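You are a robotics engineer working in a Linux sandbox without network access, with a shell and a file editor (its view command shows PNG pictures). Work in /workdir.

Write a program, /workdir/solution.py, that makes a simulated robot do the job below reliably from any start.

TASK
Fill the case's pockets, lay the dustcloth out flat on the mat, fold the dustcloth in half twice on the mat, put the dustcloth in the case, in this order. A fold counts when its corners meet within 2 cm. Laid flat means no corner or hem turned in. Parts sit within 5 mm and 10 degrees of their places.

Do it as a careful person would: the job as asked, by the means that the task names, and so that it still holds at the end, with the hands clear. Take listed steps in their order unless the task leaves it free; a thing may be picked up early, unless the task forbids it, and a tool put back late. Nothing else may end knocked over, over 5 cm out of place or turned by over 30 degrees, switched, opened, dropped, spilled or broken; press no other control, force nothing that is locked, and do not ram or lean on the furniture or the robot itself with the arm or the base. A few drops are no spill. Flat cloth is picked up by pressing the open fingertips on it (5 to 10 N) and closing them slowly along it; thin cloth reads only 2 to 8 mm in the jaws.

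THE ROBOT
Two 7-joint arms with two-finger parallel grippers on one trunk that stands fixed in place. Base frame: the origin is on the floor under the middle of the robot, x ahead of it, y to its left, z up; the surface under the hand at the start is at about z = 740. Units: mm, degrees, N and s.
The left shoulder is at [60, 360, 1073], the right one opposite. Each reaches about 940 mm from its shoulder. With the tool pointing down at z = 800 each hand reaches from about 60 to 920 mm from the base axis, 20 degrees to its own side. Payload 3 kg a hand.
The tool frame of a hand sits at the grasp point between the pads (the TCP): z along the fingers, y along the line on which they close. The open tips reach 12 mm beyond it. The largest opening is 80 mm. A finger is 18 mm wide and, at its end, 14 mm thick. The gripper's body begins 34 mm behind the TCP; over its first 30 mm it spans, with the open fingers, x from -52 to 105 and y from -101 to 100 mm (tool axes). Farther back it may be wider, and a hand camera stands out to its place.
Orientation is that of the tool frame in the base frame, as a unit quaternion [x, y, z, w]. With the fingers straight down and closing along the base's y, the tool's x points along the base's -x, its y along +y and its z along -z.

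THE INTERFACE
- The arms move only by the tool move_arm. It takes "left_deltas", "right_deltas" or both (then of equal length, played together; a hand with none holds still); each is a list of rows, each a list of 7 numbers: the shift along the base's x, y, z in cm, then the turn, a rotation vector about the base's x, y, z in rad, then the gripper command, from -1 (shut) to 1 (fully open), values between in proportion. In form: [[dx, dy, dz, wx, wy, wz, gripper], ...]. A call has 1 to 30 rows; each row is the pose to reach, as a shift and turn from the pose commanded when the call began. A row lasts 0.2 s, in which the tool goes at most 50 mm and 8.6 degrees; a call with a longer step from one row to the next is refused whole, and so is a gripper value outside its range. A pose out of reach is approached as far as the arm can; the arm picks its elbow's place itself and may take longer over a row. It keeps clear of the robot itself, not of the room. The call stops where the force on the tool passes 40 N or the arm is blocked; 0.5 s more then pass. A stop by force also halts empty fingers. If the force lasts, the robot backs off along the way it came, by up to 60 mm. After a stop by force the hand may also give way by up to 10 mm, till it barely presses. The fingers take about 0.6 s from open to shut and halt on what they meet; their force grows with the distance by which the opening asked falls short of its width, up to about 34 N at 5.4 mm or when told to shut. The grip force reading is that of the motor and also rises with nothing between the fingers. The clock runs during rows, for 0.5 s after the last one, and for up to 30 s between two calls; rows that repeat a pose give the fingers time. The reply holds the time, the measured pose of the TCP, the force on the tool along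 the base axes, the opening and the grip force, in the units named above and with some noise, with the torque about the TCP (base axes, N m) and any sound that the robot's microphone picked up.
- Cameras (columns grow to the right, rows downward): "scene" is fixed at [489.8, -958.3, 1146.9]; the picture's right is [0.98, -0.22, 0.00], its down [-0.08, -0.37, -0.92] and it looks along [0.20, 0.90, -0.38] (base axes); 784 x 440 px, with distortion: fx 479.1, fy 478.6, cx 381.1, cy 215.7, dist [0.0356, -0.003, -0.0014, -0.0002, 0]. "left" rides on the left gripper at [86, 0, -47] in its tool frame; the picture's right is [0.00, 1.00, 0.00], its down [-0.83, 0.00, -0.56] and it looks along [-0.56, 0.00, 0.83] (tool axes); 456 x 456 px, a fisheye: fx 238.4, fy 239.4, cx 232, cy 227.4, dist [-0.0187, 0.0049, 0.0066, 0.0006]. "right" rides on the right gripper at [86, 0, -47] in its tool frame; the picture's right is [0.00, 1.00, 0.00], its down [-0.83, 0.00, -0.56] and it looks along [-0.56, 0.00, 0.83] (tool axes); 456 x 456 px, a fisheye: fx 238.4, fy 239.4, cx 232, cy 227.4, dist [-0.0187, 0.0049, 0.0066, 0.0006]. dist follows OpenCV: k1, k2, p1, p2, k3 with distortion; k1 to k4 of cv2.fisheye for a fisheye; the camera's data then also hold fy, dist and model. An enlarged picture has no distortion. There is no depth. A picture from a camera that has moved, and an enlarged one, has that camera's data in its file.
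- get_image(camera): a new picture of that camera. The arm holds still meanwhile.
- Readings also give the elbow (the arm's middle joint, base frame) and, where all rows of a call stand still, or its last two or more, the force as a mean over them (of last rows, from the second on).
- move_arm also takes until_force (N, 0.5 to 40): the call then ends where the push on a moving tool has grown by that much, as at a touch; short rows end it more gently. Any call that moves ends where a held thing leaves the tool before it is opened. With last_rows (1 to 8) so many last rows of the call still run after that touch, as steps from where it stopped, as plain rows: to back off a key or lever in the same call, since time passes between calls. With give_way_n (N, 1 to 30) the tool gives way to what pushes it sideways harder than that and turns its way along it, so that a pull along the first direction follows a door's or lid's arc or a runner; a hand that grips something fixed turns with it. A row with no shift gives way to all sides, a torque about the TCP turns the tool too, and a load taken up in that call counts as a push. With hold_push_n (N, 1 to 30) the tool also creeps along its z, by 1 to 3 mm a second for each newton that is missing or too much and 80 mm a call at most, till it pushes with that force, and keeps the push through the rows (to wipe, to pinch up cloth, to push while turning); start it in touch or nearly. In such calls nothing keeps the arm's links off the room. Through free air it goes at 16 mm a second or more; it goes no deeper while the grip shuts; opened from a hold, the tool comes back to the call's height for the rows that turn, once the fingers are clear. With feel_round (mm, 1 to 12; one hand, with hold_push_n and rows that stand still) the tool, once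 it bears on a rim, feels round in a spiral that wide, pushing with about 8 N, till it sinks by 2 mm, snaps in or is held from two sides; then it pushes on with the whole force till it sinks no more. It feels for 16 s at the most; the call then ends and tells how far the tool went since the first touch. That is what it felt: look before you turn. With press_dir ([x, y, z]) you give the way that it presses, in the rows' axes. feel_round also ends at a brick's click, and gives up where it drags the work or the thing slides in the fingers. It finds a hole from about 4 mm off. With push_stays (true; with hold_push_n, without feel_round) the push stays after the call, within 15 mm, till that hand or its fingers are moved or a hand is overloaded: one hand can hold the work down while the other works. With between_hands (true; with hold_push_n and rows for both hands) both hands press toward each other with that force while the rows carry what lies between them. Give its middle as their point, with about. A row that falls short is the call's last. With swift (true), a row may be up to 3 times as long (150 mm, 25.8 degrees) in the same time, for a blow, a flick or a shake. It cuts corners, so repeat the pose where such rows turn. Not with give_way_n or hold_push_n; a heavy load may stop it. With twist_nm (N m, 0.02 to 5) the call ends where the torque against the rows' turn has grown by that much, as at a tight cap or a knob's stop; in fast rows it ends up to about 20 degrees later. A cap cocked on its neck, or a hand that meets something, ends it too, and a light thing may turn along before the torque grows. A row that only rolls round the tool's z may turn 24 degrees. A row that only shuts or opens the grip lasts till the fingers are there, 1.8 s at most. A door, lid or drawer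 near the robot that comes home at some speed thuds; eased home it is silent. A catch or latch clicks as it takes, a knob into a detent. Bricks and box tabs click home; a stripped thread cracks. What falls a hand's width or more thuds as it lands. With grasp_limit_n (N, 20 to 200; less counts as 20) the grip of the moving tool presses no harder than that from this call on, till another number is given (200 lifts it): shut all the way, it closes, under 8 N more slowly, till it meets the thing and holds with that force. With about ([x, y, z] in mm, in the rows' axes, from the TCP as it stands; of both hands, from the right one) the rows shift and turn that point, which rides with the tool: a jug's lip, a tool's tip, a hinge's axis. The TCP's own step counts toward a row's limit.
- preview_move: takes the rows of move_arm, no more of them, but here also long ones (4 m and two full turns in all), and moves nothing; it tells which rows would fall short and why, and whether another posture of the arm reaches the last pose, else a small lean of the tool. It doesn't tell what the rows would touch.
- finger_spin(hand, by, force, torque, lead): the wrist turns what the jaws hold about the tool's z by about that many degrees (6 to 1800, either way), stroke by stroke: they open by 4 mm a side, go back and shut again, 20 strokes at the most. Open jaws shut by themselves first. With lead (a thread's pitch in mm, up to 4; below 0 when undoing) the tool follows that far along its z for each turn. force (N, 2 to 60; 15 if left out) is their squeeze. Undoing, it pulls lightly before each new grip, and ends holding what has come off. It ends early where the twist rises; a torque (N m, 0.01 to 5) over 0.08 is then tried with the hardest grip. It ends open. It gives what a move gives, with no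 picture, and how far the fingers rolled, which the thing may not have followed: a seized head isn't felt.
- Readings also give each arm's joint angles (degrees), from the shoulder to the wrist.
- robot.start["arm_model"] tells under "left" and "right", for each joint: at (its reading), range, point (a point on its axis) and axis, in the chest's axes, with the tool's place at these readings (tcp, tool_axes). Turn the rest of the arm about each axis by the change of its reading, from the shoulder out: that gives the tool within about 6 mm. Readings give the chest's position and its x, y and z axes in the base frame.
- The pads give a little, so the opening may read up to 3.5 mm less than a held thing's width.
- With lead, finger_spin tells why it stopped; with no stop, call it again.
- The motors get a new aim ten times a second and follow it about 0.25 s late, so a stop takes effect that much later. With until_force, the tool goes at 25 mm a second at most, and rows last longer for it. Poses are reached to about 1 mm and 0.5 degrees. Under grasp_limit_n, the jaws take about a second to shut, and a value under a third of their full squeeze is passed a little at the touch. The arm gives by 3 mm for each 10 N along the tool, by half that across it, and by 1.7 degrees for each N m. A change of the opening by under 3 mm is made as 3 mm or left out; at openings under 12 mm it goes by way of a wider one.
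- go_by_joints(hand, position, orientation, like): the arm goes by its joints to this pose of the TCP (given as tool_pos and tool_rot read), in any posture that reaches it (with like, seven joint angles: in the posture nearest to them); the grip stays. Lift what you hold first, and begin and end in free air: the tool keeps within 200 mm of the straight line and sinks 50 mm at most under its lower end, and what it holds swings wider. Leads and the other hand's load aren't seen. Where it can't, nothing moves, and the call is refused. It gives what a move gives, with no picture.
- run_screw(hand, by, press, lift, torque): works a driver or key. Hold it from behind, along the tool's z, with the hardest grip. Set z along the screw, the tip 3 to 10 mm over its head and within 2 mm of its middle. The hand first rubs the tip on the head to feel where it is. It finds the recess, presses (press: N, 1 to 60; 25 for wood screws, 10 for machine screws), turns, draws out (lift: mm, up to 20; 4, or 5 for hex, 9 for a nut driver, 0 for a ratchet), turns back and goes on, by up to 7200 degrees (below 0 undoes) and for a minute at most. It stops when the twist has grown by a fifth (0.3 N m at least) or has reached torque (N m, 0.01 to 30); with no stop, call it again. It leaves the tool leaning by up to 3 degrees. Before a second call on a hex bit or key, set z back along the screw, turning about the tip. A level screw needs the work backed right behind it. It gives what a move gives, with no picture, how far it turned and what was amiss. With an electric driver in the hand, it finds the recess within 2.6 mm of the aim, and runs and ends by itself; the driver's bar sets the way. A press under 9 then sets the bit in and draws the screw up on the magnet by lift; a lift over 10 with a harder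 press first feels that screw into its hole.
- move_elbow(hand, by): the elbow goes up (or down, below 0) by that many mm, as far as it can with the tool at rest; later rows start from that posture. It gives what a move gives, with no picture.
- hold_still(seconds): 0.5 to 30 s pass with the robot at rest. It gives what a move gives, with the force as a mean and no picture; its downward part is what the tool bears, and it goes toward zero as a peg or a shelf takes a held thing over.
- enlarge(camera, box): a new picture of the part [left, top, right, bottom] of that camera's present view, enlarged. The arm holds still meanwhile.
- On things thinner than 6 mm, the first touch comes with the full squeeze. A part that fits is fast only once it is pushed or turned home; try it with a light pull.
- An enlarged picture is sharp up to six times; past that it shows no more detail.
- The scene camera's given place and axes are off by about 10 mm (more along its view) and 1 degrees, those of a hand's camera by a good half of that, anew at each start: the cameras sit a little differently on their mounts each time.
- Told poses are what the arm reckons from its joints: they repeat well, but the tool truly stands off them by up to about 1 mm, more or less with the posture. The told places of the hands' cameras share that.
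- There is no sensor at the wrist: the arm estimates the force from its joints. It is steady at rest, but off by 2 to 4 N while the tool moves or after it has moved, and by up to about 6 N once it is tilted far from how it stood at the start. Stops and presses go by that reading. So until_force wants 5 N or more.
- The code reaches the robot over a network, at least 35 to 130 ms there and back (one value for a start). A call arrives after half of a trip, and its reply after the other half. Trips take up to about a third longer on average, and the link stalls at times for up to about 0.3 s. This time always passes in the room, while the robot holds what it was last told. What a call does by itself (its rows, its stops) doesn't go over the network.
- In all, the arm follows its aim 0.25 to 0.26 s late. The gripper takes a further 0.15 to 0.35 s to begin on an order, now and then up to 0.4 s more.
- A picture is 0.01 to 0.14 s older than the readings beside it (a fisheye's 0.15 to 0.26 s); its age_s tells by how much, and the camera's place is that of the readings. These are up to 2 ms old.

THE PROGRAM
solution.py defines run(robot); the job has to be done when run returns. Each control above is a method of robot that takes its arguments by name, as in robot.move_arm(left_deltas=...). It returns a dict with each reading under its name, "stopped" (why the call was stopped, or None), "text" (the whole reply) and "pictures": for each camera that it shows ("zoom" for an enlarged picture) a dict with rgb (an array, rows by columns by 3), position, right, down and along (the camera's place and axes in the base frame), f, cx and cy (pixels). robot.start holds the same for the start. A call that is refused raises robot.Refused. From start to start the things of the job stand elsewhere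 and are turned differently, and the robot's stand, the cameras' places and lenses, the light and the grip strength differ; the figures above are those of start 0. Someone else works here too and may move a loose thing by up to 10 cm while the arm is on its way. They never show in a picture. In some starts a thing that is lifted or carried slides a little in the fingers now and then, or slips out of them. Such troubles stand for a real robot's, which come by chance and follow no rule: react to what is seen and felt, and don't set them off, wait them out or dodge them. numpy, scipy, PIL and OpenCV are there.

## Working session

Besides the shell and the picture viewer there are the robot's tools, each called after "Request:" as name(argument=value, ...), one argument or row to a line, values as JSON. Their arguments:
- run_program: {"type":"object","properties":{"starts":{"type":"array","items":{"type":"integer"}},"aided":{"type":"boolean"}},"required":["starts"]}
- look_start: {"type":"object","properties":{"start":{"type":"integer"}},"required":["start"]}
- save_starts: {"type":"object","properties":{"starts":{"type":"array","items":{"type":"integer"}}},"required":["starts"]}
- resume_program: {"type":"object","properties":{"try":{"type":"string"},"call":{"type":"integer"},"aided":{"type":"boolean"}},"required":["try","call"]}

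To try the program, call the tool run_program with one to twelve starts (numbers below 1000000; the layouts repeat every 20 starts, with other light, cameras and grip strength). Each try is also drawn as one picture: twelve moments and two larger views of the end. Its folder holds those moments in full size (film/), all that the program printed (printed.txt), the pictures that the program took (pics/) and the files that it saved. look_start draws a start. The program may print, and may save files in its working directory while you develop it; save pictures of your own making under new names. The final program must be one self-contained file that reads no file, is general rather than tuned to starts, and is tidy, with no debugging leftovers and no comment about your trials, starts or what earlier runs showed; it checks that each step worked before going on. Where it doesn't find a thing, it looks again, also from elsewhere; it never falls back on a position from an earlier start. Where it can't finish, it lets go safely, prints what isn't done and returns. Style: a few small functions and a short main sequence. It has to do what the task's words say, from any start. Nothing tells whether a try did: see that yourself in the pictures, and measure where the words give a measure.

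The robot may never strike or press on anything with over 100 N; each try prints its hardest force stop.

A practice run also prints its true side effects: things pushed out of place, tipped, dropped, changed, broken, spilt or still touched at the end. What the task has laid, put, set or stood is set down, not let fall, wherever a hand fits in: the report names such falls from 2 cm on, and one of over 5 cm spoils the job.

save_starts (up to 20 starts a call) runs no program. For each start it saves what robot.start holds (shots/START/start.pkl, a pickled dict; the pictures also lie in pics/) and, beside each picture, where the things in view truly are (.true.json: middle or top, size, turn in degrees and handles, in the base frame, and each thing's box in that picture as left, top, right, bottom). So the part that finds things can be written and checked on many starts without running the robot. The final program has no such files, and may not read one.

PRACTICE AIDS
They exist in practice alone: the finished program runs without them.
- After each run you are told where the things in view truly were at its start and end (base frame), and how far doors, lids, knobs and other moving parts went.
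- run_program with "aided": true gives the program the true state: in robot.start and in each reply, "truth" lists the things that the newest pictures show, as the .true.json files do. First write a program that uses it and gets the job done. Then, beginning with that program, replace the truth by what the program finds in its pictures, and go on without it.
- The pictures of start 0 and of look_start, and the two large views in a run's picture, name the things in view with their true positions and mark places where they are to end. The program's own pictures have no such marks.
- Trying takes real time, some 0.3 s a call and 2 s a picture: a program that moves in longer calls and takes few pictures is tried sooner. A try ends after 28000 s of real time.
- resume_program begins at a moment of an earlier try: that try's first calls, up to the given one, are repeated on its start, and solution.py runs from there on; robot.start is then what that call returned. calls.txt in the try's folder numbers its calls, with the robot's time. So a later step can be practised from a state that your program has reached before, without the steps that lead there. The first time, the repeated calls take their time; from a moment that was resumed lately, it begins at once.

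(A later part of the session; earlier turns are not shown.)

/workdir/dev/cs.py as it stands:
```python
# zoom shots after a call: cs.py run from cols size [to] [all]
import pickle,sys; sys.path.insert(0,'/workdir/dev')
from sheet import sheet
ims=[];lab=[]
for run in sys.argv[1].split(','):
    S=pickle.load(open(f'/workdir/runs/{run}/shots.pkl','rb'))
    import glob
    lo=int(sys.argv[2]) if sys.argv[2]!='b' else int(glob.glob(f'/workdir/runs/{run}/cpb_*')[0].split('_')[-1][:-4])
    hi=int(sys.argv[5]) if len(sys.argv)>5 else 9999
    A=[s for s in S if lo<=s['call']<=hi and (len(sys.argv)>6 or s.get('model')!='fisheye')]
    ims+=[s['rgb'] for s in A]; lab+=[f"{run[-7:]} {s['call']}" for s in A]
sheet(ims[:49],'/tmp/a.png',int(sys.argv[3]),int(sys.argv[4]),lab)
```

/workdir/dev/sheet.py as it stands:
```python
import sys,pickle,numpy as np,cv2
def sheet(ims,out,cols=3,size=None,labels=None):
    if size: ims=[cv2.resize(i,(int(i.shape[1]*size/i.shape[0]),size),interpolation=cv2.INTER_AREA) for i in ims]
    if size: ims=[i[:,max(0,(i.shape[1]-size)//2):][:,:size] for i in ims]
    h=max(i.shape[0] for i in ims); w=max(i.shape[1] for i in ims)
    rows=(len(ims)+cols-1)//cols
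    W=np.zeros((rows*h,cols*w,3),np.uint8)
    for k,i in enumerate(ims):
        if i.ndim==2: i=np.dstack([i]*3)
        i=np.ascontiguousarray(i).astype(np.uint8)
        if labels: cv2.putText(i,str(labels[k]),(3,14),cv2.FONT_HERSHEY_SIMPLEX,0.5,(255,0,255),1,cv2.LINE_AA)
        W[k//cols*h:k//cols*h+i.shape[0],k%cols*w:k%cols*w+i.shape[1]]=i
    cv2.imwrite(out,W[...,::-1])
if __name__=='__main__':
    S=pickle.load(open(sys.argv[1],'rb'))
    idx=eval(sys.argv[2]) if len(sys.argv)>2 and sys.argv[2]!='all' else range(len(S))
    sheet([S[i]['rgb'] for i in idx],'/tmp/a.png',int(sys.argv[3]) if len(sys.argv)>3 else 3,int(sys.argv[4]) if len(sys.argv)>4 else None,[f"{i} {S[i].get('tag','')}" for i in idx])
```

View /tmp/a.png

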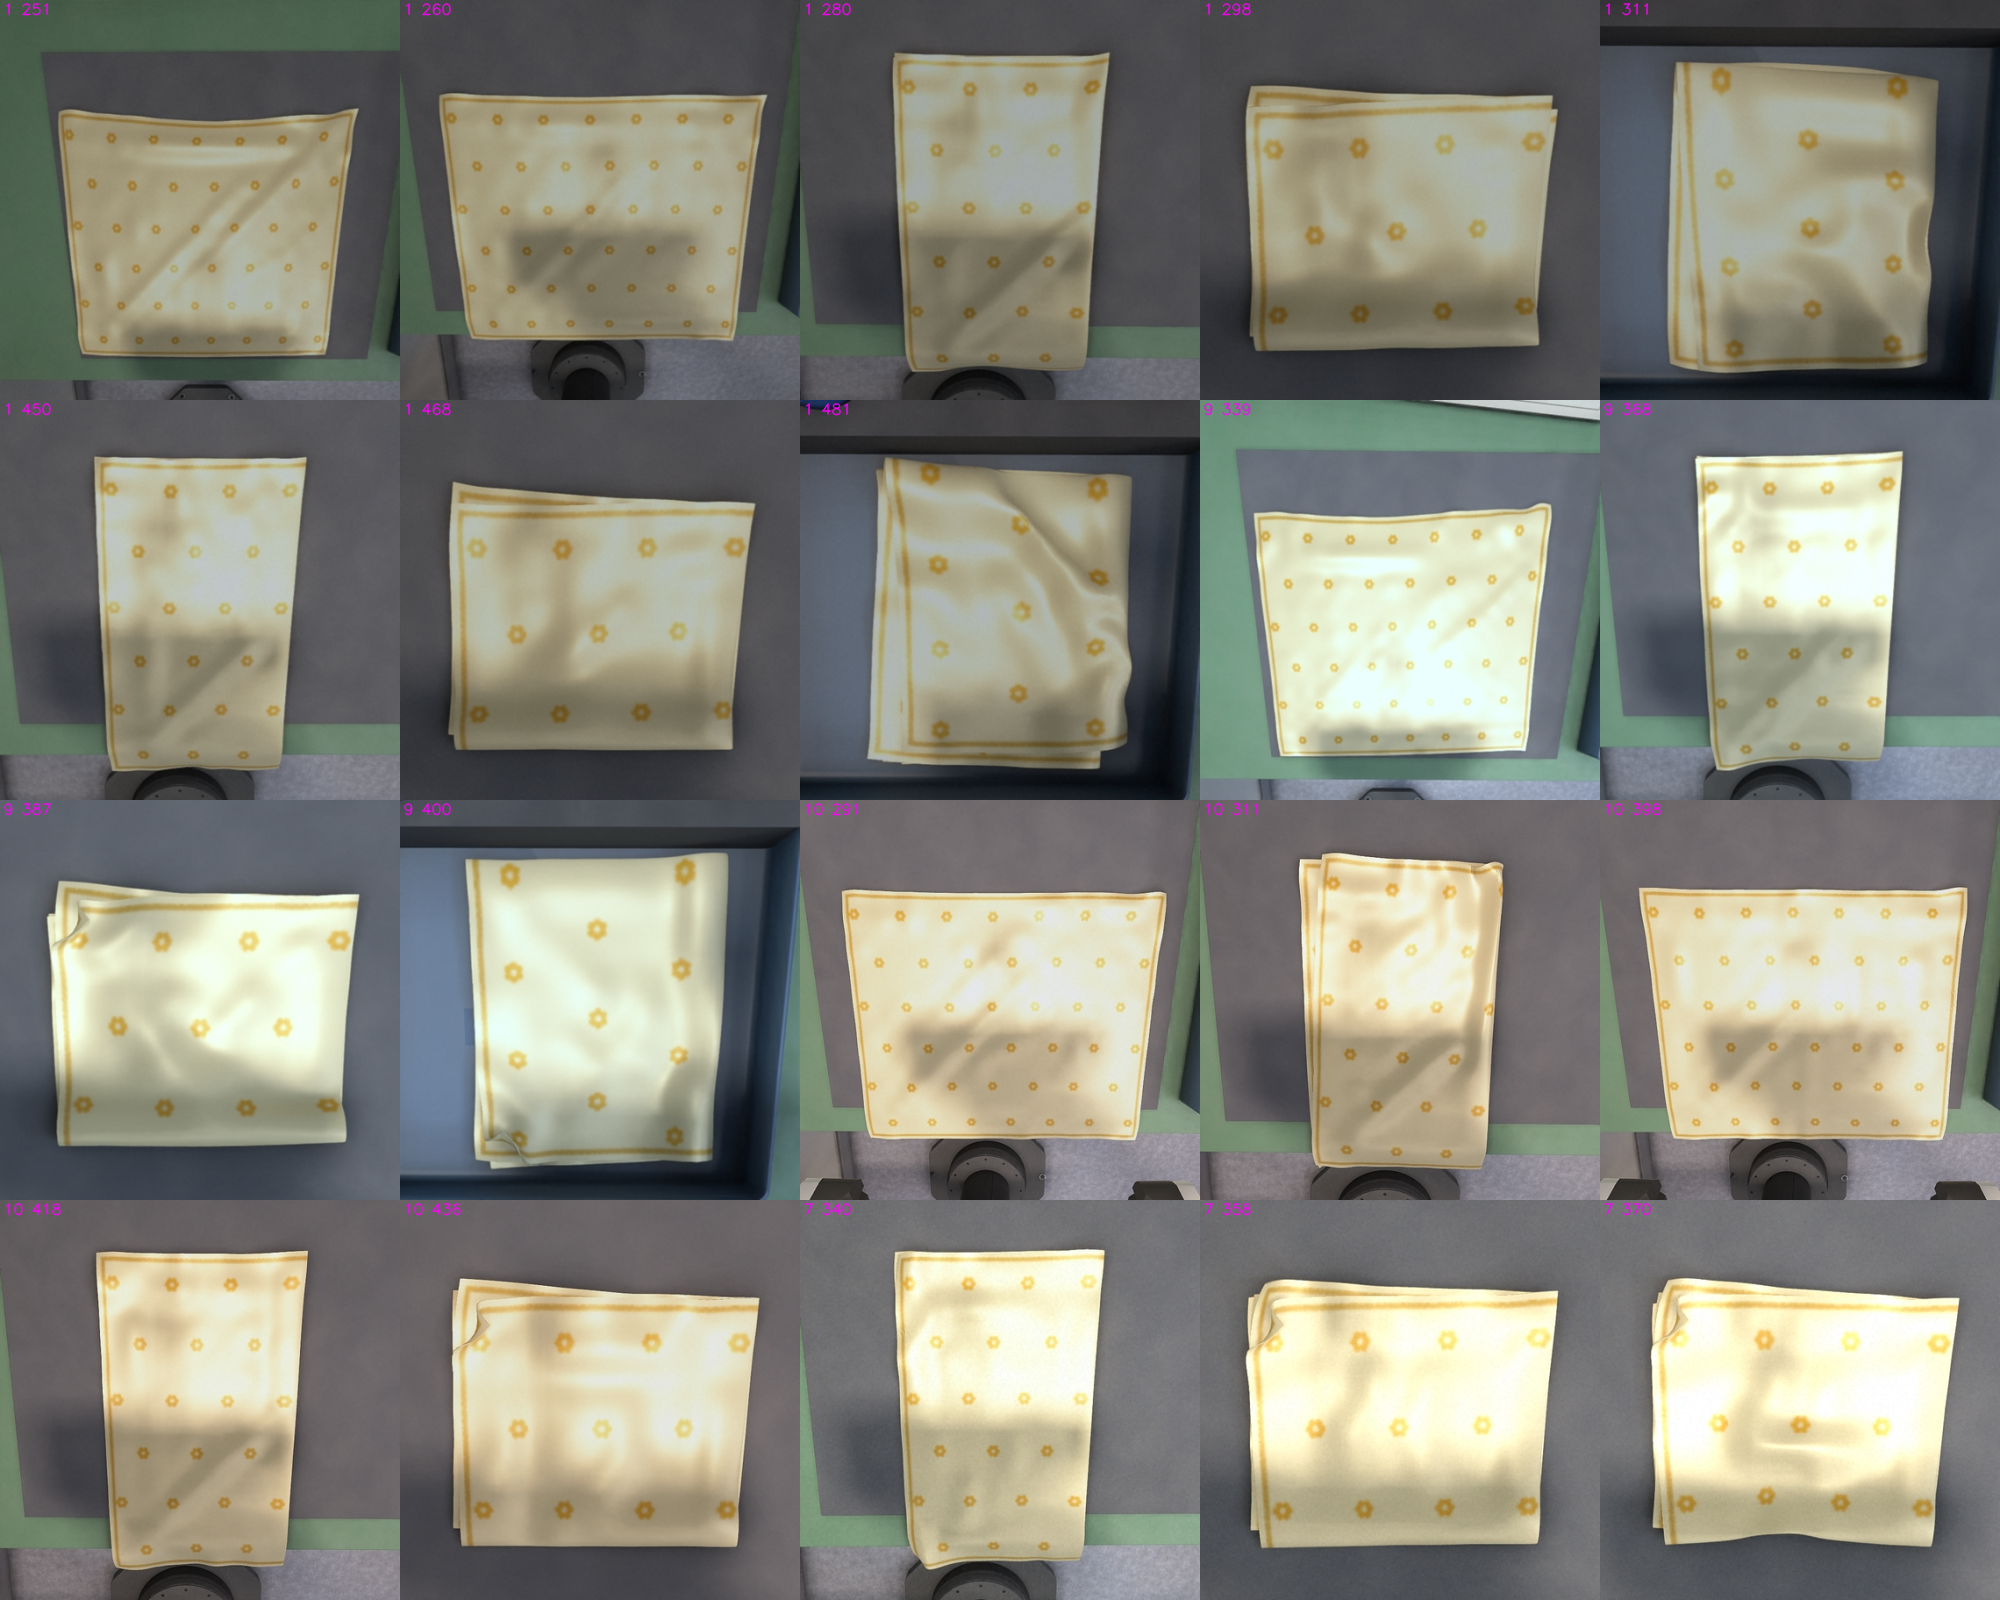

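```bash
cd /workdir && for r in runs/123_start{1,7,8,9,10,11,12,18} runs/113_start{0,3,4,11,12}; do echo "== $r"; grep -E " cloth | strip | span | hooked | packet |at edge" $r/log.txt | grep -B1 -E "strip|span|hooked|packet|at edge" | grep -v "^--" | sed -E 's/^\[([0-9]+) t[0-9.]+\]/\1/' | cut -c1-150 | grep -v "at edge" ; done | head -150
```

```text
== runs/123_start1
260 cloth [673.5 -57.3 743. ] 103 ([[821, -235, 748], [820, 120, 743], [525, 118, 741], [525, -232, 746]], 0.98, [355, 461, 296, 295, 459, 350])
269 span 275.2 2.1 1.8
280 cloth [662.1 -15.6 743. ] 50 ([[805, 73, 743], [801, 74, 743], [510, 69, 732], [517, 66, 725]], 0.5, [4, 295, 289, 291, 285, 10])
280 strip 804.0 [  72. -107.] [  74. -104.]
285 hooked 2.1 2.1
298 cloth [732.9 -14.6 743. ] 27 ([[803, 72, 743], [801, 70, 744], [811, 71, 745], [799, 71, 753]], 0.27, [3, 8, 11, 10, 9, 14])
298 packet 5.1 [733.3 -15.6 743. ] -0.1 [10.   8.7] 13.2
311 cloth [ 674.9 -425.1  743. ] 27 ([[587, -359, 745], [589, -359, 746], [591, -343, 745], [589, -362, 754]], 0.27, [2, 16, 10, 16, 9, 21])
311 packet 9.3 [ 676.7 -426.7  743. ] 89.6 [16.2  5.2] 20.0
430 cloth [673.4 -57.6 743. ] 102 ([[821, -236, 747], [821, 120, 743], [523, 120, 741], [523, -234, 742]], 0.98, [356, 464, 298, 298, 463, 354])
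439 span 278.4 2.1 2.1
450 cloth [661.4 -16.1 743. ] 50 ([[806, 72, 743], [804, 70, 744], [509, 72, 733], [513, 69, 728]], 0.5, [3, 297, 293, 295, 291, 7])
450 strip 805.0 [  72. -104.] [  71. -106.]
455 hooked 2.1 2.1
468 cloth [732.7 -14.5 743. ] 27 ([[804, 72, 743], [804, 70, 743], [815, 69, 748], [803, 69, 753]], 0.27, [2, 12, 10, 12, 10, 13])
468 packet 6.8 [733.6 -15.5 743. ] -1.8 [13.1  7.3] 14.1
481 cloth [ 676.9 -425.3  743. ] 27 ([[590, -361, 745], [592, -349, 745], [595, -340, 749], [601, -362, 752]], 0.27, [12, 22, 13, 10, 17, 23])
481 packet 13.7 [ 678.5 -423.9  743. ] 87.1 [19.3  5.9] 35.4
== runs/123_start7
320 cloth [666.7 -58.8 743. ] 104 ([[818, -236, 743], [814, 118, 743], [522, 112, 737], [521, -237, 737]], 1.0, [354, 457, 297, 292, 460, 349])
329 span 277.8 1.9 2.2
340 cloth [656.6 -14.7 743. ] 51 ([[804, 72, 743], [802, 69, 744], [513, 60, 734], [528, 47, 739]], 0.5, [4, 291, 277, 289, 275, 20])
340 strip 801.0 [  74. -104.] [  74. -105.]
345 hooked 10.7 2.6
358 cloth [724.9 -12.4 743. ] 27 ([[799, 74, 743], [801, 70, 743], [803, 61, 760], [783, 52, 758]], 0.27, [4, 22, 31, 19, 30, 22])
358 packet 6.8 [724.7 -13.2 743. ] -0.9 [11.4  7. ] 17.0
480 cloth [666.5 -62.2 743. ] 103 ([[521, 109, 742], [520, -241, 741], [818, -236, 743], [811, 107, 756]], 1.0, [350, 455, 290, 298, 454, 343])
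489 span 276.7 2.2 2.2
499 cloth [658.  -16.4 743. ] 51 ([[510, 68, 735], [510, 70, 728], [804, 70, 750], [798, 61, 758]], 0.51, [7, 294, 289, 295, 290, 13])
499 strip 802.0 [  72. -107.] [  72. -106.]
504 hooked 2.4 2.6
518 cloth [724.6 -15.7 743. ] 27 ([[802, 67, 757], [798, 72, 756], [800, 70, 747], [798, 64, 754]], 0.27, [6, 11, 6, 9, 8, 9])
518 packet 3.9 [724.6 -15.9 743. ] -0.0 [6. 6.] 7.0
532 cloth [ 672.1 -440.9  743. ] 27 ([[587, -368, 754], [588, -367, 755], [587, -370, 747], [589, -369, 753]], 0.25, [2, 7, 2, 9, 3, 6])
532 packet 2.9 [ 672.1 -440.8  743. ] -89.0 [5.7 4.5] 3.2
== runs/123_start8
328 cloth [671.2 -59.8 743. ] 103 ([[524, 114, 742], [522, -239, 740], [819, -234, 749], [818, 118, 753]], 0.99, [353, 456, 294, 297, 464, 352])
337 span 277.6 2.2 2.2
348 cloth [660.1 -16.4 743. ] 51 ([[512, 69, 736], [507, 67, 733], [803, 73, 743], [804, 72, 751]], 0.51, [6, 291, 292, 296, 298, 8])
348 strip 805.0 [  71. -107.] [  73. -105.]
353 hooked 3.4 2.2
367 cloth [730.6 -14.7 743. ] 27 ([[805, 73, 747], [804, 74, 748], [801, 73, 743], [802, 73, 746]], 0.27, [2, 6, 3, 6, 3, 3])
367 packet 4.1 [730.8 -14.9 743. ] 0.8 [5.5 7. ] 4.1
380 cloth [ 674.4 -432.1  743. ] 26 ([[588, -359, 748], [588, -357, 749], [585, -361, 745], [586, -359, 747]], 0.26, [2, 5, 2, 6, 3, 3])
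380 packet 2.9 [ 674.2 -432.1  743. ] -89.0 [5.2 5. ] 2.8
== runs/123_start9
348 cloth [669.7 -56.2 743. ] 103 ([[820, -235, 743], [818, 122, 743], [523, 119, 744], [523, -233, 743]], 0.99, [357, 462, 297, 295, 462, 352])
357 span 277.4 2.1 2.1
368 cloth [658.4 -15.7 743. ] 51 ([[802, 72, 750], [800, 73, 750], [507, 67, 743], [528, 45, 739]], 0.51, [2, 295, 276, 293, 274, 31])
368 strip 803.0 [  72. -106.] [  73. -105.]
373 hooked 2.5 2.3
387 cloth [730.9 -13.3 743. ] 26 ([[795, 75, 748], [793, 76, 749], [812, 69, 747], [790, 50, 759]], 0.26, [2, 18, 28, 20, 28, 31])
387 packet 7.0 [730.9 -14.  743. ] -0.4 [9. 9.] 11.2
400 cloth [ 676.9 -435.6  743. ] 27 ([[587, -370, 749], [588, -370, 750], [593, -361, 751], [614, -378, 762]], 0.26, [1, 11, 31, 10, 30, 29])
400 packet 4.6 [ 677.2 -435.7  743. ] -89.4 [6.2 8.8] 12.2
== runs/123_start10
291 cloth [669.3 -58.1 743. ] 103 ([[818, -237, 743], [818, 116, 743], [522, 116, 741], [521, -237, 740]], 1.0, [353, 461, 297, 296, 461, 353])
300 span 276.1 2.4 2.4
311 cloth [659.6 -13.  743. ] 50 ([[804, 73, 748], [809, 54, 743], [516, 71, 738], [509, 68, 732]], 0.51, [20, 288, 295, 294, 301, 10])
311 strip 804.0 [  74. -103.] [  76. -101.]
398 cloth [668.7 -61.5 743. ] 102 ([[819, -235, 743], [818, 116, 743], [522, 109, 740], [521, -242, 740]], 0.99, [351, 454, 298, 296, 465, 351])
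407 span 278.3 2.4 2.4
418 cloth [658.4 -13.1 743. ] 51 ([[802, 73, 745], [805, 75, 745], [511, 70, 742], [528, 45, 739]], 0.5, [4, 291, 275, 294, 279, 30])
418 strip 804.0 [  75. -103.] [  77. -103.]
423 hooked 10.5 2.6
436 cloth [727.7 -12.4 743. ] 26 ([[800, 72, 743], [805, 73, 743], [810, 68, 747], [784, 51, 757]], 0.27, [5, 11, 30, 8, 33, 33])
436 packet 19.1 [728.8 -13.5 743. ] -1.9 [11.3  5.6] 19.1
571 cloth [668.9 -58.  743. ] 101 ([[522, -239, 743], [522, 109, 744], [817, 119, 749], [815, -227, 743]], 0.98, [348, 464, 293, 295, 446, 346])
580 span 281.0 2.4 1.9
== runs/123_start11
331 cloth [670.9  59.4 743. ] 103 ([[822, -112, 743], [818, 242, 743], [525, 234, 745], [528, -120, 741]], 0.99, [354, 456, 294, 293, 464, 354])
340 span 277.1 2.2 2.1
350 cloth [660.8  14.3 743. ] 50 ([[802, -69, 744], [804, -73, 743], [518, -69, 727], [510, -71, 735]], 0.5, [5, 285, 292, 286, 294, 11])
350 strip 804.0 [103. -74.] [105. -74.]
355 hooked 2.2 3.5
369 cloth [728.4  14.  743. ] 27 ([[800, -68, 744], [801, -73, 743], [799, -70, 753], [805, -72, 744]], 0.25, [5, 9, 6, 11, 4, 11])
369 packet 4.1 [728.8  14.2 743. ] 0.2 [6.1 6.1] 6.1
382 cloth [ 673.8 -336.2  743. ] 27 ([[760, -264, 745], [764, -266, 745], [761, -268, 755], [764, -262, 745]], 0.26, [4, 11, 4, 11, 4, 12])
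382 packet 3.7 [ 673.6 -336.1  743. ] 88.5 [5.9 6.2] 5.8
== runs/123_start12
316 cloth [671.7  61.7 743. ] 103 ([[525, -114, 741], [522, 237, 744], [820, 240, 743], [820, -115, 743]], 0.99, [351, 461, 295, 298, 461, 355])
325 span 275.0 2.1 2.1
336 cloth [659.7  15.  743. ] 50 ([[509, -69, 733], [514, -67, 725], [802, -71, 751], [803, -70, 751]], 0.5, [10, 294, 295, 289, 290, 1])
336 strip 803.0 [106.  -73.8] [104. -74.]
341 hooked 3.0 2.3
355 cloth [730.4  14.4 743. ] 27 ([[808, -68, 745], [802, -70, 751], [800, -72, 745], [800, -70, 745]], 0.26, [9, 9, 8, 7, 6, 2])
355 packet 5.4 [730.8  14.7 743. ] 0.3 [ 6.1 10. ] 8.1
368 cloth [ 673.8 -335.5  743. ] 26 ([[759, -262, 747], [759, -263, 752], [765, -266, 747], [763, -264, 747]], 0.27, [5, 7, 4, 8, 6, 3])
368 packet 2.7 [ 673.8 -335.6  743. ] 89.0 [4.8 4.6] 6.4
== runs/123_start18
337 cloth [669.  -56.6 743. ] 101 ([[525, -234, 741], [521, 117, 742], [819, 119, 744], [819, -230, 743]], 0.98, [351, 459, 294, 298, 457, 349])
346 span 281.2 2.2 2.2
357 cloth [660.8 -16.4 743. ] 51 ([[513, 68, 733], [511, 70, 740], [808, 68, 743], [807, 74, 743]], 0.53, [8, 295, 294, 297, 296, 6])
357 strip 806.0 [  73. -107.] [  73. -106.]
362 hooked 2.7 2.7
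375 cloth [729.7 -15.5 743. ] 27 ([[805, 70, 746], [807, 72, 745], [802, 71, 744], [802, 75, 743]], 0.27, [3, 4, 7, 5, 6, 4])
375 packet 3.6 [730.  -15.7 743. ] -0.1 [5.3 7. ] 3.6
388 cloth [ 674.8 -433.5  743. ] 27 ([[592, -358, 747], [590, -356, 746], [592, -358, 745], [590, -360, 745]], 0.25, [3, 2, 3, 3, 4, 3])
388 packet 3.1 [ 674.9 -433.6  743. ] 88.7 [5.8 4.7] 2.8
== runs/113_start0
263 cloth [674.7 -52.5 743. ] 102 ([[827, -230, 744], [821, 126, 743], [527, 119, 741], [530, -232, 741]], 1.0, [356, 460, 297, 294, 461, 351])
272 span 275.6 2.2 2.0
283 cloth [659.3 -16.3 743. ] 50 ([[804, 73, 743], [802, 72, 744], [510, 67, 732], [513, 69, 726]], 0.5, [2, 294, 292, 292, 290, 7])
283 strip 801.8 [  72. -107.] [  73. -105.]
288 hooked 2.2 2.2
301 cloth [724.9 -15.8 743. ] 26 ([[801, 72, 743], [800, 70, 744], [804, 66, 747], [798, 70, 751]], 0.27, [2, 8, 9, 6, 7, 8])
301 packet 3.5 [724.9 -16.3 743. ] -0.1 [5.1 5.7] 12.5
314 cloth [ 676.2 -432.4  743. ] 26 ([[594, -358, 745], [596, -358, 746], [599, -357, 749], [592, -373, 751]], 0.25, [2, 6, 16, 4, 16, 18])
314 packet 6.3 [ 676.4 -433.   743. ] 87.3 [8.4 6.3] 18.6
== runs/113_start3
301 cloth [677.4 -51.2 743. ] 102 ([[827, -230, 748], [823, 125, 743], [528, 121, 741], [531, -231, 741]], 1.0, [355, 461, 296, 295, 460, 352])
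310 span 275.5 2.0 2.2
321 cloth [660.  -16.8 743. ] 50 ([[803, 72, 743], [799, 72, 744], [511, 66, 732], [510, 67, 730]], 0.51, [4, 292, 293, 288, 289, 2])
321 strip 803.0 [  71. -107.] [  73.6 -105. ]
326 hooked 2.2 2.2
340 cloth [728.5 -14.4 743. ] 27 ([[802, 71, 743], [802, 69, 744], [807, 68, 751], [800, 72, 750]], 0.27, [2, 10, 7, 9, 7, 8])
340 packet 4.8 [728.7 -15.1 743. ] 0.0 [8.  7.1] 18.5
353 cloth [ 679.5 -434.5  743. ] 26 ([[597, -360, 745], [599, -361, 746], [599, -360, 753], [593, -375, 748]], 0.26, [2, 8, 16, 7, 15, 17])
353 packet 6.4 [ 679.9 -434.7  743. ] 87.9 [7.5 8.1] 18.4
== runs/113_start4
295 cloth [675.4 -54.6 743. ] 103 ([[825, -228, 746], [821, 124, 745], [527, 114, 743], [531, -238, 741]], 1.0, [352, 454, 294, 294, 464, 352])
304 span 277.2 2.0 1.7
315 cloth [659.5 -13.1 743. ] 49 ([[801, 73, 743], [800, 74, 744], [510, 69, 728], [512, 69, 723]], 0.5, [2, 291, 290, 290, 289, 5])
315 strip 801.0 [  74. -105.] [  77. -100.]
320 hooked 2.6 2.0
334 cloth [726.5 -10.9 743. ] 27 ([[799, 71, 743], [803, 71, 743], [806, 71, 743], [795, 74, 748]], 0.26, [4, 7, 7, 3, 10, 12])
334 packet 4.8 [726.2 -11.6 743. ] -0.5 [8.3 5.5] 18.0
347 cloth [ 679.2 -432.1  743. ] 26 ([[596, -360, 745], [595, -358, 745], [595, -359, 746], [592, -377, 749]], 0.25, [2, 2, 18, 1, 20, 18])
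347 packet 8.6 [ 679.6 -431.8  743. ] -89.4 [8.1 7.1] 18.6
== runs/113_start11
296 cloth [677.9  59.7 743. ] 102 ([[530, 237, 742], [529, -115, 740], [826, -120, 743], [823, 237, 744]], 0.99, [352, 464, 293, 297, 459, 357])
304 cloth [669.8  58.4 743. ] 102 ([[522, 235, 741], [520, -115, 738], [817, -122, 743], [815, 235, 744]], 0.99, [350, 463, 293, 297, 458, 357])
313 span 286.2 2.4 2.1
323 cloth [664.8  15.2 743. ] 52 ([[517, -66, 735], [518, -72, 737], [814, -73, 743], [809, -72, 743]], 0.51, [6, 297, 292, 296, 291, 5])
323 strip 814.0 [105. -74.] [104. -74.]
418 cloth [677.6  60.5 743. ] 101 ([[531, -118, 743], [530, 229, 741], [823, 242, 749], [826, -112, 743]], 0.99, [347, 464, 295, 293, 452, 354])
427 span 275.4 2.0 2.0
439 cloth [657.6  15.4 743. ] 51 ([[515, -71, 747], [514, -68, 743], [808, -68, 743], [809, -49, 746]], 0.5, [5, 293, 295, 294, 296, 19])
439 strip 805.0 [104. -74.] [105. -69.]
444 hooked 3.9 2.2
458 cloth [729.5  17.2 743. ] 26 ([[802, -69, 744], [801, -65, 750], [805, -68, 743], [810, -50, 746]], 0.26, [7, 3, 21, 9, 18, 19])
458 packet 6.5 [729.3  17.3 743. ] 0.8 [7.9 6.7] 18.1
471 cloth [ 681.5 -329.6  743. ] 27 ([[773, -292, 764], [770, -290, 759], [773, -258, 745], [759, -268, 747]], 0.26, [6, 39, 33, 35, 27, 17])
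471 packet 8.3 [ 679.7 -328.   743. ] 84.2 [12.3  8.8] 27.1
== runs/113_start12
314 cloth [677.   63.3 743. ] 103 ([[826, -108, 745], [823, 245, 743], [529, 235, 741], [531, -116, 741]], 1.0, [353, 454, 295, 294, 464, 351])
323 span 274.9 2.1 2.1
334 cloth [660.1  14.8 743. ] 50 ([[800, -68, 750], [803, -71, 750], [511, -69, 730], [507, -72, 734]], 0.5, [4, 290, 293, 293, 296, 6])
334 strip 803.0 [104. -74.] [106. -73.]
```

```bash
cd /workdir && python3 dev/cs.py 123_start5 187 5 400
```

```text
(no output)
```

View /tmp/a.png

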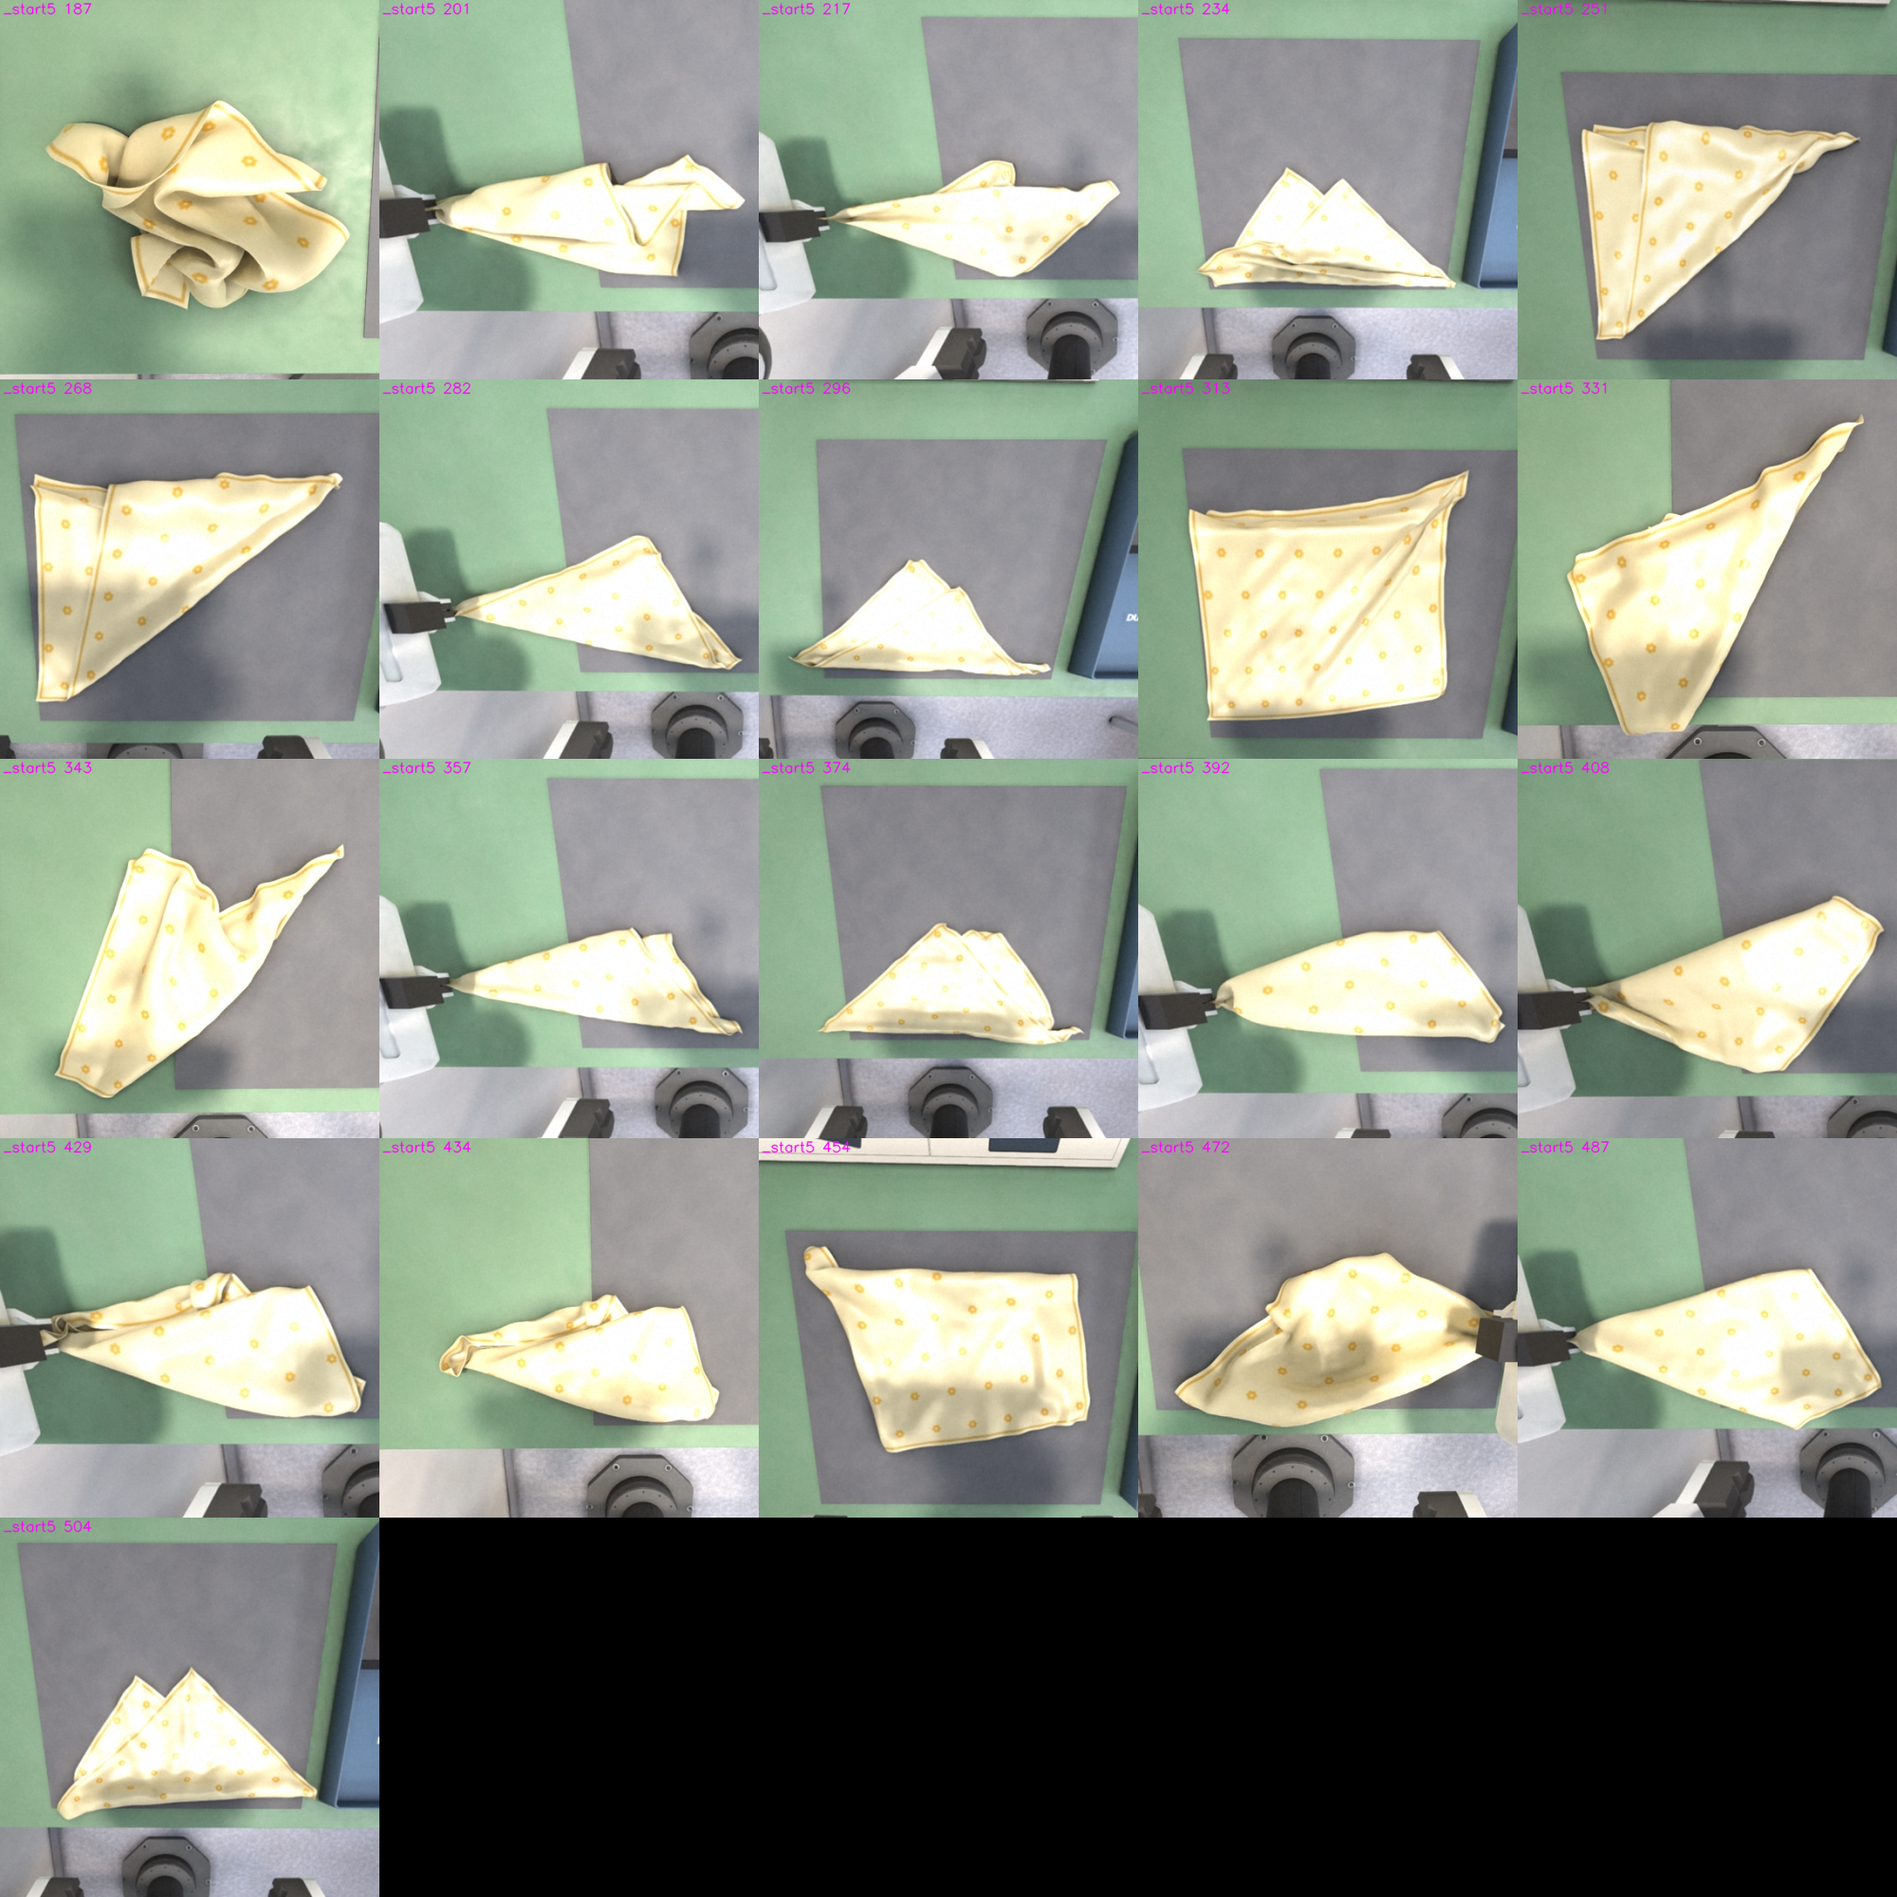

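```bash
cd /workdir && awk '/^\[26[0-9] /,/^\[31[2-9] /' runs/123_start7/log.txt | cut -c1-260 | head -40; echo ...; awk '/^\[44[0-9] /,/^\[46[3-9] /' runs/123_start7/log.txt | cut -c1-220 | head -24; echo ...;  awk '/^\[358 /,/^\[370 /' runs/123_start7/log.txt | cut -c1-220 | head; grep -h " shut " runs/123_*/log.txt runs/113_*/log.txt | grep -o "', [0-9.]*" | cut -c4- | sort -n | uniq -c | tr '\n' ';' | tr -s ' '; echo; grep -h " press " runs/123_*/log.txt | cut -d']' -f2- | head -70 | tr -s ' ' | tr '\n' ';'
```

```text
[262 t522.4] touch False 3.9 4.2
[264 t533.6] shut 9 ('left', 2.1) ('right', 2.2)
[267 t540.8] stretch 329.3 335.0 2.1 2.2
[273 t555.4] cloth [629.7 -28.6 743. ] 71 ([[529, -203, 654], [526, 144, 654], [711, 123, 766], [737, -199, 743]], 0.72, [347, 390, 226, 217, 412, 324])
[273 t555.4] stroke [719. 123. 866. 134.   0.  22.] [ 728. -192.  865. -196.  -40.   22.]
[275 t562.1] press [ 0.6 -2.1  5.4] [-1.9 -1.6  4.7]
   [stop] 276 stopped in row 6 (left hand): the force on the tool passed its limit a [-9.3, 5.6, 13.0] [-2.5, 0.3, 2.4] [741.0, 124.7, 756.7] [344.9, 273.0, 1205.9] [16.8, 51.3, 0.7, 96.2, -31.3, 13.4, -133.6] [749.3, -192.0, 758.1] [344.9, -277.2, 1209.0] [16
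[276 t564.0] mishap stopped in row 6 (left hand): the force on the tool passed its limit at 40 N (the readings are from after the stop); the commanded pose is now the measured one
[284 t578.5] cloth [634.2 -35.  743. ] 76 ([[525, -220, 684], [523, 127, 654], [728, 129, 762], [763, -195, 743]], 0.78, [348, 411, 246, 232, 411, 326])
[284 t578.5] corners [5.2 2.1 2.9 2.7]
[284 t578.5] flat? 79.3 [669.9 -30.1 743. ] 0.7 38.0
[284 t578.5] hem [729.9 139.5] [ 760.8 -194.8] 1.0 335.8 2 True
[284 t578.5] hem [526.  139.2] [ 525.6 -216.2] 0.2 355.4 0 True
[284 t578.5] grasp ('left', array([700., 126.,  95.,   0.])) ('right', array([ 729., -188.,  -82.,    0.]))
[287 t587.4] touch False 4.5 4.1
[289 t599.0] shut 9 ('left', 1.3) ('right', 2.1)
[292 t605.9] stretch 315.9 321.0 1.3 2.1
[298 t620.7] cloth [620.5 -16.2 743. ] 66 ([[732, -177, 743], [697, 172, 741], [533, 126, 630], [527, -202, 652]], 0.69, [351, 380, 226, 203, 420, 329])
[298 t620.7] stroke [690. 160. 866. 134.   0.  22.] [ 725. -167.  865. -196.  -40.   22.]
[300 t627.6] press [-0.9 -0.8 11.4] [-1.2 -2.1  4.4]
[303 t637.1] mishap a pose was out of reach
[311 t651.9] cloth [722.8 -27.8 743. ] 104 ([[873, -207, 743], [873, 146, 743], [581, 147, 743], [575, -203, 743]], 1.0, [353, 459, 298, 292, 459, 350])
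[311 t651.9] corners [5.  5.  0.5 3.5]
[311 t651.9] flat? 5.6 [722.8 -28.7 743. ] -0.6 -7.2
[312 t653.9] CHECKPOINT cpflat 312
...
[440 t993.1] cloth [712.7 -30.  743. ] 103 ([[566, 141, 745], [570, -209, 743], [868, -204, 743], [849, 133, 752]], 1.0, [350, 459, 283, 298, 441, 338])
[440 t993.1] corners [19.2  1.3  1.3 -0. ]
[440 t993.1] flat? 6.7 [712.6 -30.5 743. ] 0.8 -1.0
[440 t993.1] stroke [830. 118. 860. 148.   0.  22.]
[442 t999.8] press [ 0.4 -0.5  1.3] [-1.1 -0.7 -0.3]
[448 t1008.6] cloth [712.7 -29.6 743. ] 104 ([[566, 141, 745], [570, -209, 743], [868, -204, 743], [858, 141, 759]], 1.0, [350, 459, 292, 298, 454, 346])
[448 t1008.6] corners [3.5 3.1 1.3 1.3]
[448 t1008.6] flat? 6.3 [712.5 -30.  743. ] 0.9 -0.7
[449 t1010.5] CHECKPOINT cpflat 449
[449 t1010.5] stroke [588. 123. 542.  92.   0.  10.] [ 593. -187.  542. -218.    0.   10.]
[451 t1016.4] press [-2.6  2.3 10.8] [-3.7 -1.   8.8]
[453 t1020.8] mishap a pose was out of reach
[455 t1023.8] elbow left 35.3 [  19.9   29.2    6.6  129.6  -32.6   14.6 -123.7]
[462 t1036.4] cloth [667.3 -58.1 743. ] 103 ([[522, 113, 742], [522, -237, 741], [820, -232, 743], [812, 112, 759]], 0.99, [350, 456, 290, 298, 454, 344])
[462 t1036.4] corners [5.4 1.3 3.3 1.3]
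[462 t1036.4] flat? 5.9 [667.2 -58.8 743. ] 0.7 44.3
[462 t1036.4] stroke [808. 107. 866. 134.   0.  22.] [ 811. -211.  865. -183.  -40.   22.]
[464 t1043.5] press [-0.6  0.6  5.9] [-5.  -1.9  8.1]
...
[358 t764.1] cloth [724.9 -12.4 743. ] 27 ([[799, 74, 743], [801, 70, 743], [803, 61, 760], [783, 52, 758]], 0.27, [4, 22, 31, 19, 30, 22])
[358 t764.1] stagger [12. 12.]
[358 t764.1] packet 6.8 [724.7 -13.2 743. ] -0.9 [11.4  7. ] 17.0
   [stop] 362 stopped in row 3 (right hand): the held thing left the tool; the comma [1.6, 1.6, 2.0] [-1.9, 1.4, -0.5]
[362 t777.2] shut 22 ('right', 0.0)
[362 t777.2] mishap the folded cloth would not be gripped
[370 t789.9] cloth [729.4 -11.9 743. ] 26 ([[799, 74, 743], [805, 70, 743], [808, 61, 759], [788, 51, 757]], 0.26, [7, 22, 29, 19, 29, 22])
 15 0.0; 1 0.7; 1 1.3; 6 1.7; 20 1.8; 10 1.9; 37 2.0; 62 2.1; 45 2.2; 33 2.3; 29 2.4; 9 2.5; 8 2.6; 11 2.7; 6 2.8; 4 2.9; 5 3.0; 2 3.1; 1 3.2; 1 3.5; 1 3.9; 1 4.3; 1 4.6; 1 5.3; 1 6.4; 1 7.2; 1 8.3; 1 9.0; 1 10.1;
 press [0.9 0.7 3.7] [-2.8 -0.5 5.6]; press [-2. 1.8 3.2] [-6.8 -1.2 13.4]; press [-0.8 2.1 6.3] [-2.3 -1.8 8. ]; press [0.7 2.2 2.7] [-4.5 -0.2 4.4]; press [-0.1 2.2 7.8] [ 1.1 -0.5 5.7]; press [-6.9 2.4 15.3] [ 1.7 -1.1 6.8]; press [0.3 2.1 4.7] [ 0.4 -0.1 7.1]; press [-1.7 3. 8.6] [0.9 1. 3.9]; press [1.1 1.7 7.3] [-0.2 -2.4 7.4]; press [2.1 1.4 5.1] [-2.8 -0.9 10.5]; press [-2.6 0.1 3.9] [-1.1 -3.6 2.5]; press [0. 0.8 3.8] [-4.8 -3.6 12.5]; press [-0.7 0.2 4.7] [-2. -2.2 7.3]; press [-10.6 1.4 21.4] [-4.5 -2.5 8.9]; press [ 2.6 -0.4 6.2] [-3.7 -1.3 8.2]; press [ 1.1 -1.1 4.9] [-4.1 -1. 8.9]; press [-0.8 2.1 4.8] [-0.4 0.3 2.6]; press [-0.3 -1.3 7.2] [-1.6 -0.3 4.2]; press [ 0.5 -3.1 3.5] [-0.2 -0.8 -1.3]; press [ 1.1 -2.5 7.1] [-3.9 -1.5 7.6]; press [-4.7 1.2 9.6] [-1.3 0.7 4.8];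 press [-3.6 -1. 8.8] [-2.3 -1.1 2.8]; press [ 0.9 -2.2 7. ] [-2.5 -1.9 5.5]; press [-0.9 -2.5 9.7] [-1.5 -0.9 3.7]; press [-1.1 0.1 7.7] [-2.1 -1.3 3.8]; press [-3.5 1.3 8. ] [-1.1 -1.1 2.4]; press [-3.1 -0.1 9.4] [-3.6 -1.8 4.7]; press [-2.2 0.1 8.3] [-1.1 -1.2 3.2]; press [-2. -1.1 7.4] [-3. -1. 3.8]; press [-2.2 0. 7.2] [-2.4 -1.2 3.4]; press [-3.9 -0.4 8.8] [-1. -0.6 3.7]; press [ 0.6 -2.1 5.4] [-1.9 -1.6 4.7]; press [-0.9 -0.8 11.4] [-1.2 -2.1 4.4]; press [1.8 1.4 2.9] [-2.9 -0.1 8.4]; press [ 1. -0.1 6.2] [-1.6 1. 2.5]; press [ 0.4 -0.5 1.3] [-1.1 -0.7 -0.3]; press [-2.6 2.3 10.8] [-3.7 -1. 8.8]; press [-0.6 0.6 5.9] [-5. -1.9 8.1]; press [-0.4 0.9 8.4] [-0.7 -0.4 7.1]; press [-0.2 0.8 4.8] [-1. -1.9 6.8]; press [-1.1 0.8 5.6] [-6. -0.9 14. ]; press [-2. -0.1 4.9] [-2.2 -0.6 6. ]; press [-1.8 1. 6.1] [ 1.2 -2.1 4.9];
```

```bash
cd /workdir && grep -h -B1 -A1 "shut 22" runs/123_*/log.txt | cut -c1-170 | head -40; sed -n '300,304p;451,454p' runs/123_start7/calls.txt | cut -c1-300; grep -h "grasp_force\|strength" runs/123_start1/printed.txt | head
```

```text
[298 t599.0] packet 5.1 [733.3 -15.6 743. ] -0.1 [10.   8.7] 13.2
[302 t617.4] shut 22 ('right', 1.8)
[307 t637.1] elbow right -21.1 [ -21.3   31.     8.5  110.4   -7.1   39.  -188.7]
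--
[468 t1028.8] packet 6.8 [733.6 -15.5 743. ] -1.8 [13.1  7.3] 14.1
[472 t1041.9] shut 22 ('right', 1.8)
[477 t1061.2] elbow right -48.4 [ -31.3   32.7   19.   109.5  -15.8   40.3 -182.9]
--
[369 t751.2] packet 4.1 [728.8  14.2 743. ] 0.2 [6.1 6.1] 6.1
[373 t769.1] shut 22 ('right', 4.6)
[378 t786.9] elbow right -22.4 [ -12.6   31.     9.   110.8   -7.5   38.6 -179.2]
--
[355 t746.9] packet 5.4 [730.8  14.7 743. ] 0.3 [ 6.1 10. ] 8.1
[359 t765.5] shut 22 ('right', 2.7)
[364 t783.5] elbow right -30.7 [ -15.7   31.2   12.2  110.8  -10.1   38.8 -177.7]
--
[375 t776.3] packet 3.6 [730.  -15.7 743. ] -0.1 [5.3 7. ] 3.6
[379 t789.7] shut 22 ('right', 3.0)
[384 t809.6] elbow right -5.0 [ -15.2   30.3    2.2  111.1   -1.9   38.9 -190.8]
--
   [stop] 362 stopped in row 3 (right hand): the held thing left the tool; the comma [1.6, 1.6, 2.0] [-1.9, 1.4, -0.5]
[362 t777.2] shut 22 ('right', 0.0)
[362 t777.2] mishap the folded cloth would not be gripped
--
[519 t1165.4] elbow right -51.2 [   7.5   24.8   28.7   95.8  -30.2   48.7 -130.3]
[523 t1177.6] shut 22 ('right', 3.0)
[528 t1196.8] elbow right -63.2 [ -36.7   33.3   24.4  110.3  -20.2   40.6 -180.1]
--
[367 t801.0] packet 4.1 [730.8 -14.9 743. ] 0.8 [5.5 7. ] 4.1
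[371 t814.1] shut 22 ('right', 2.8)
[376 t833.6] elbow right -52.6 [ -33.    32.6   20.8  110.4  -17.6   40.2 -181. ]
--
[387 t817.0] packet 7.0 [730.9 -14.  743. ] -0.4 [9. 9.] 11.2
[391 t831.0] shut 22 ('right', 3.0)
[396 t850.5] elbow right -39.0 [ -28.2   31.7   15.6  110.2  -12.3   39.6 -185.5]
300 627.6 s move_arm
301 631.9 s move_arm
302 635.9 s move_arm
303 637.1 s move_arm
304 639.1 s move_arm
451 1016.4 s move_arm
452 1019.6 s move_arm
453 1020.8 s move_arm
454 1022.7 s move_arm
```

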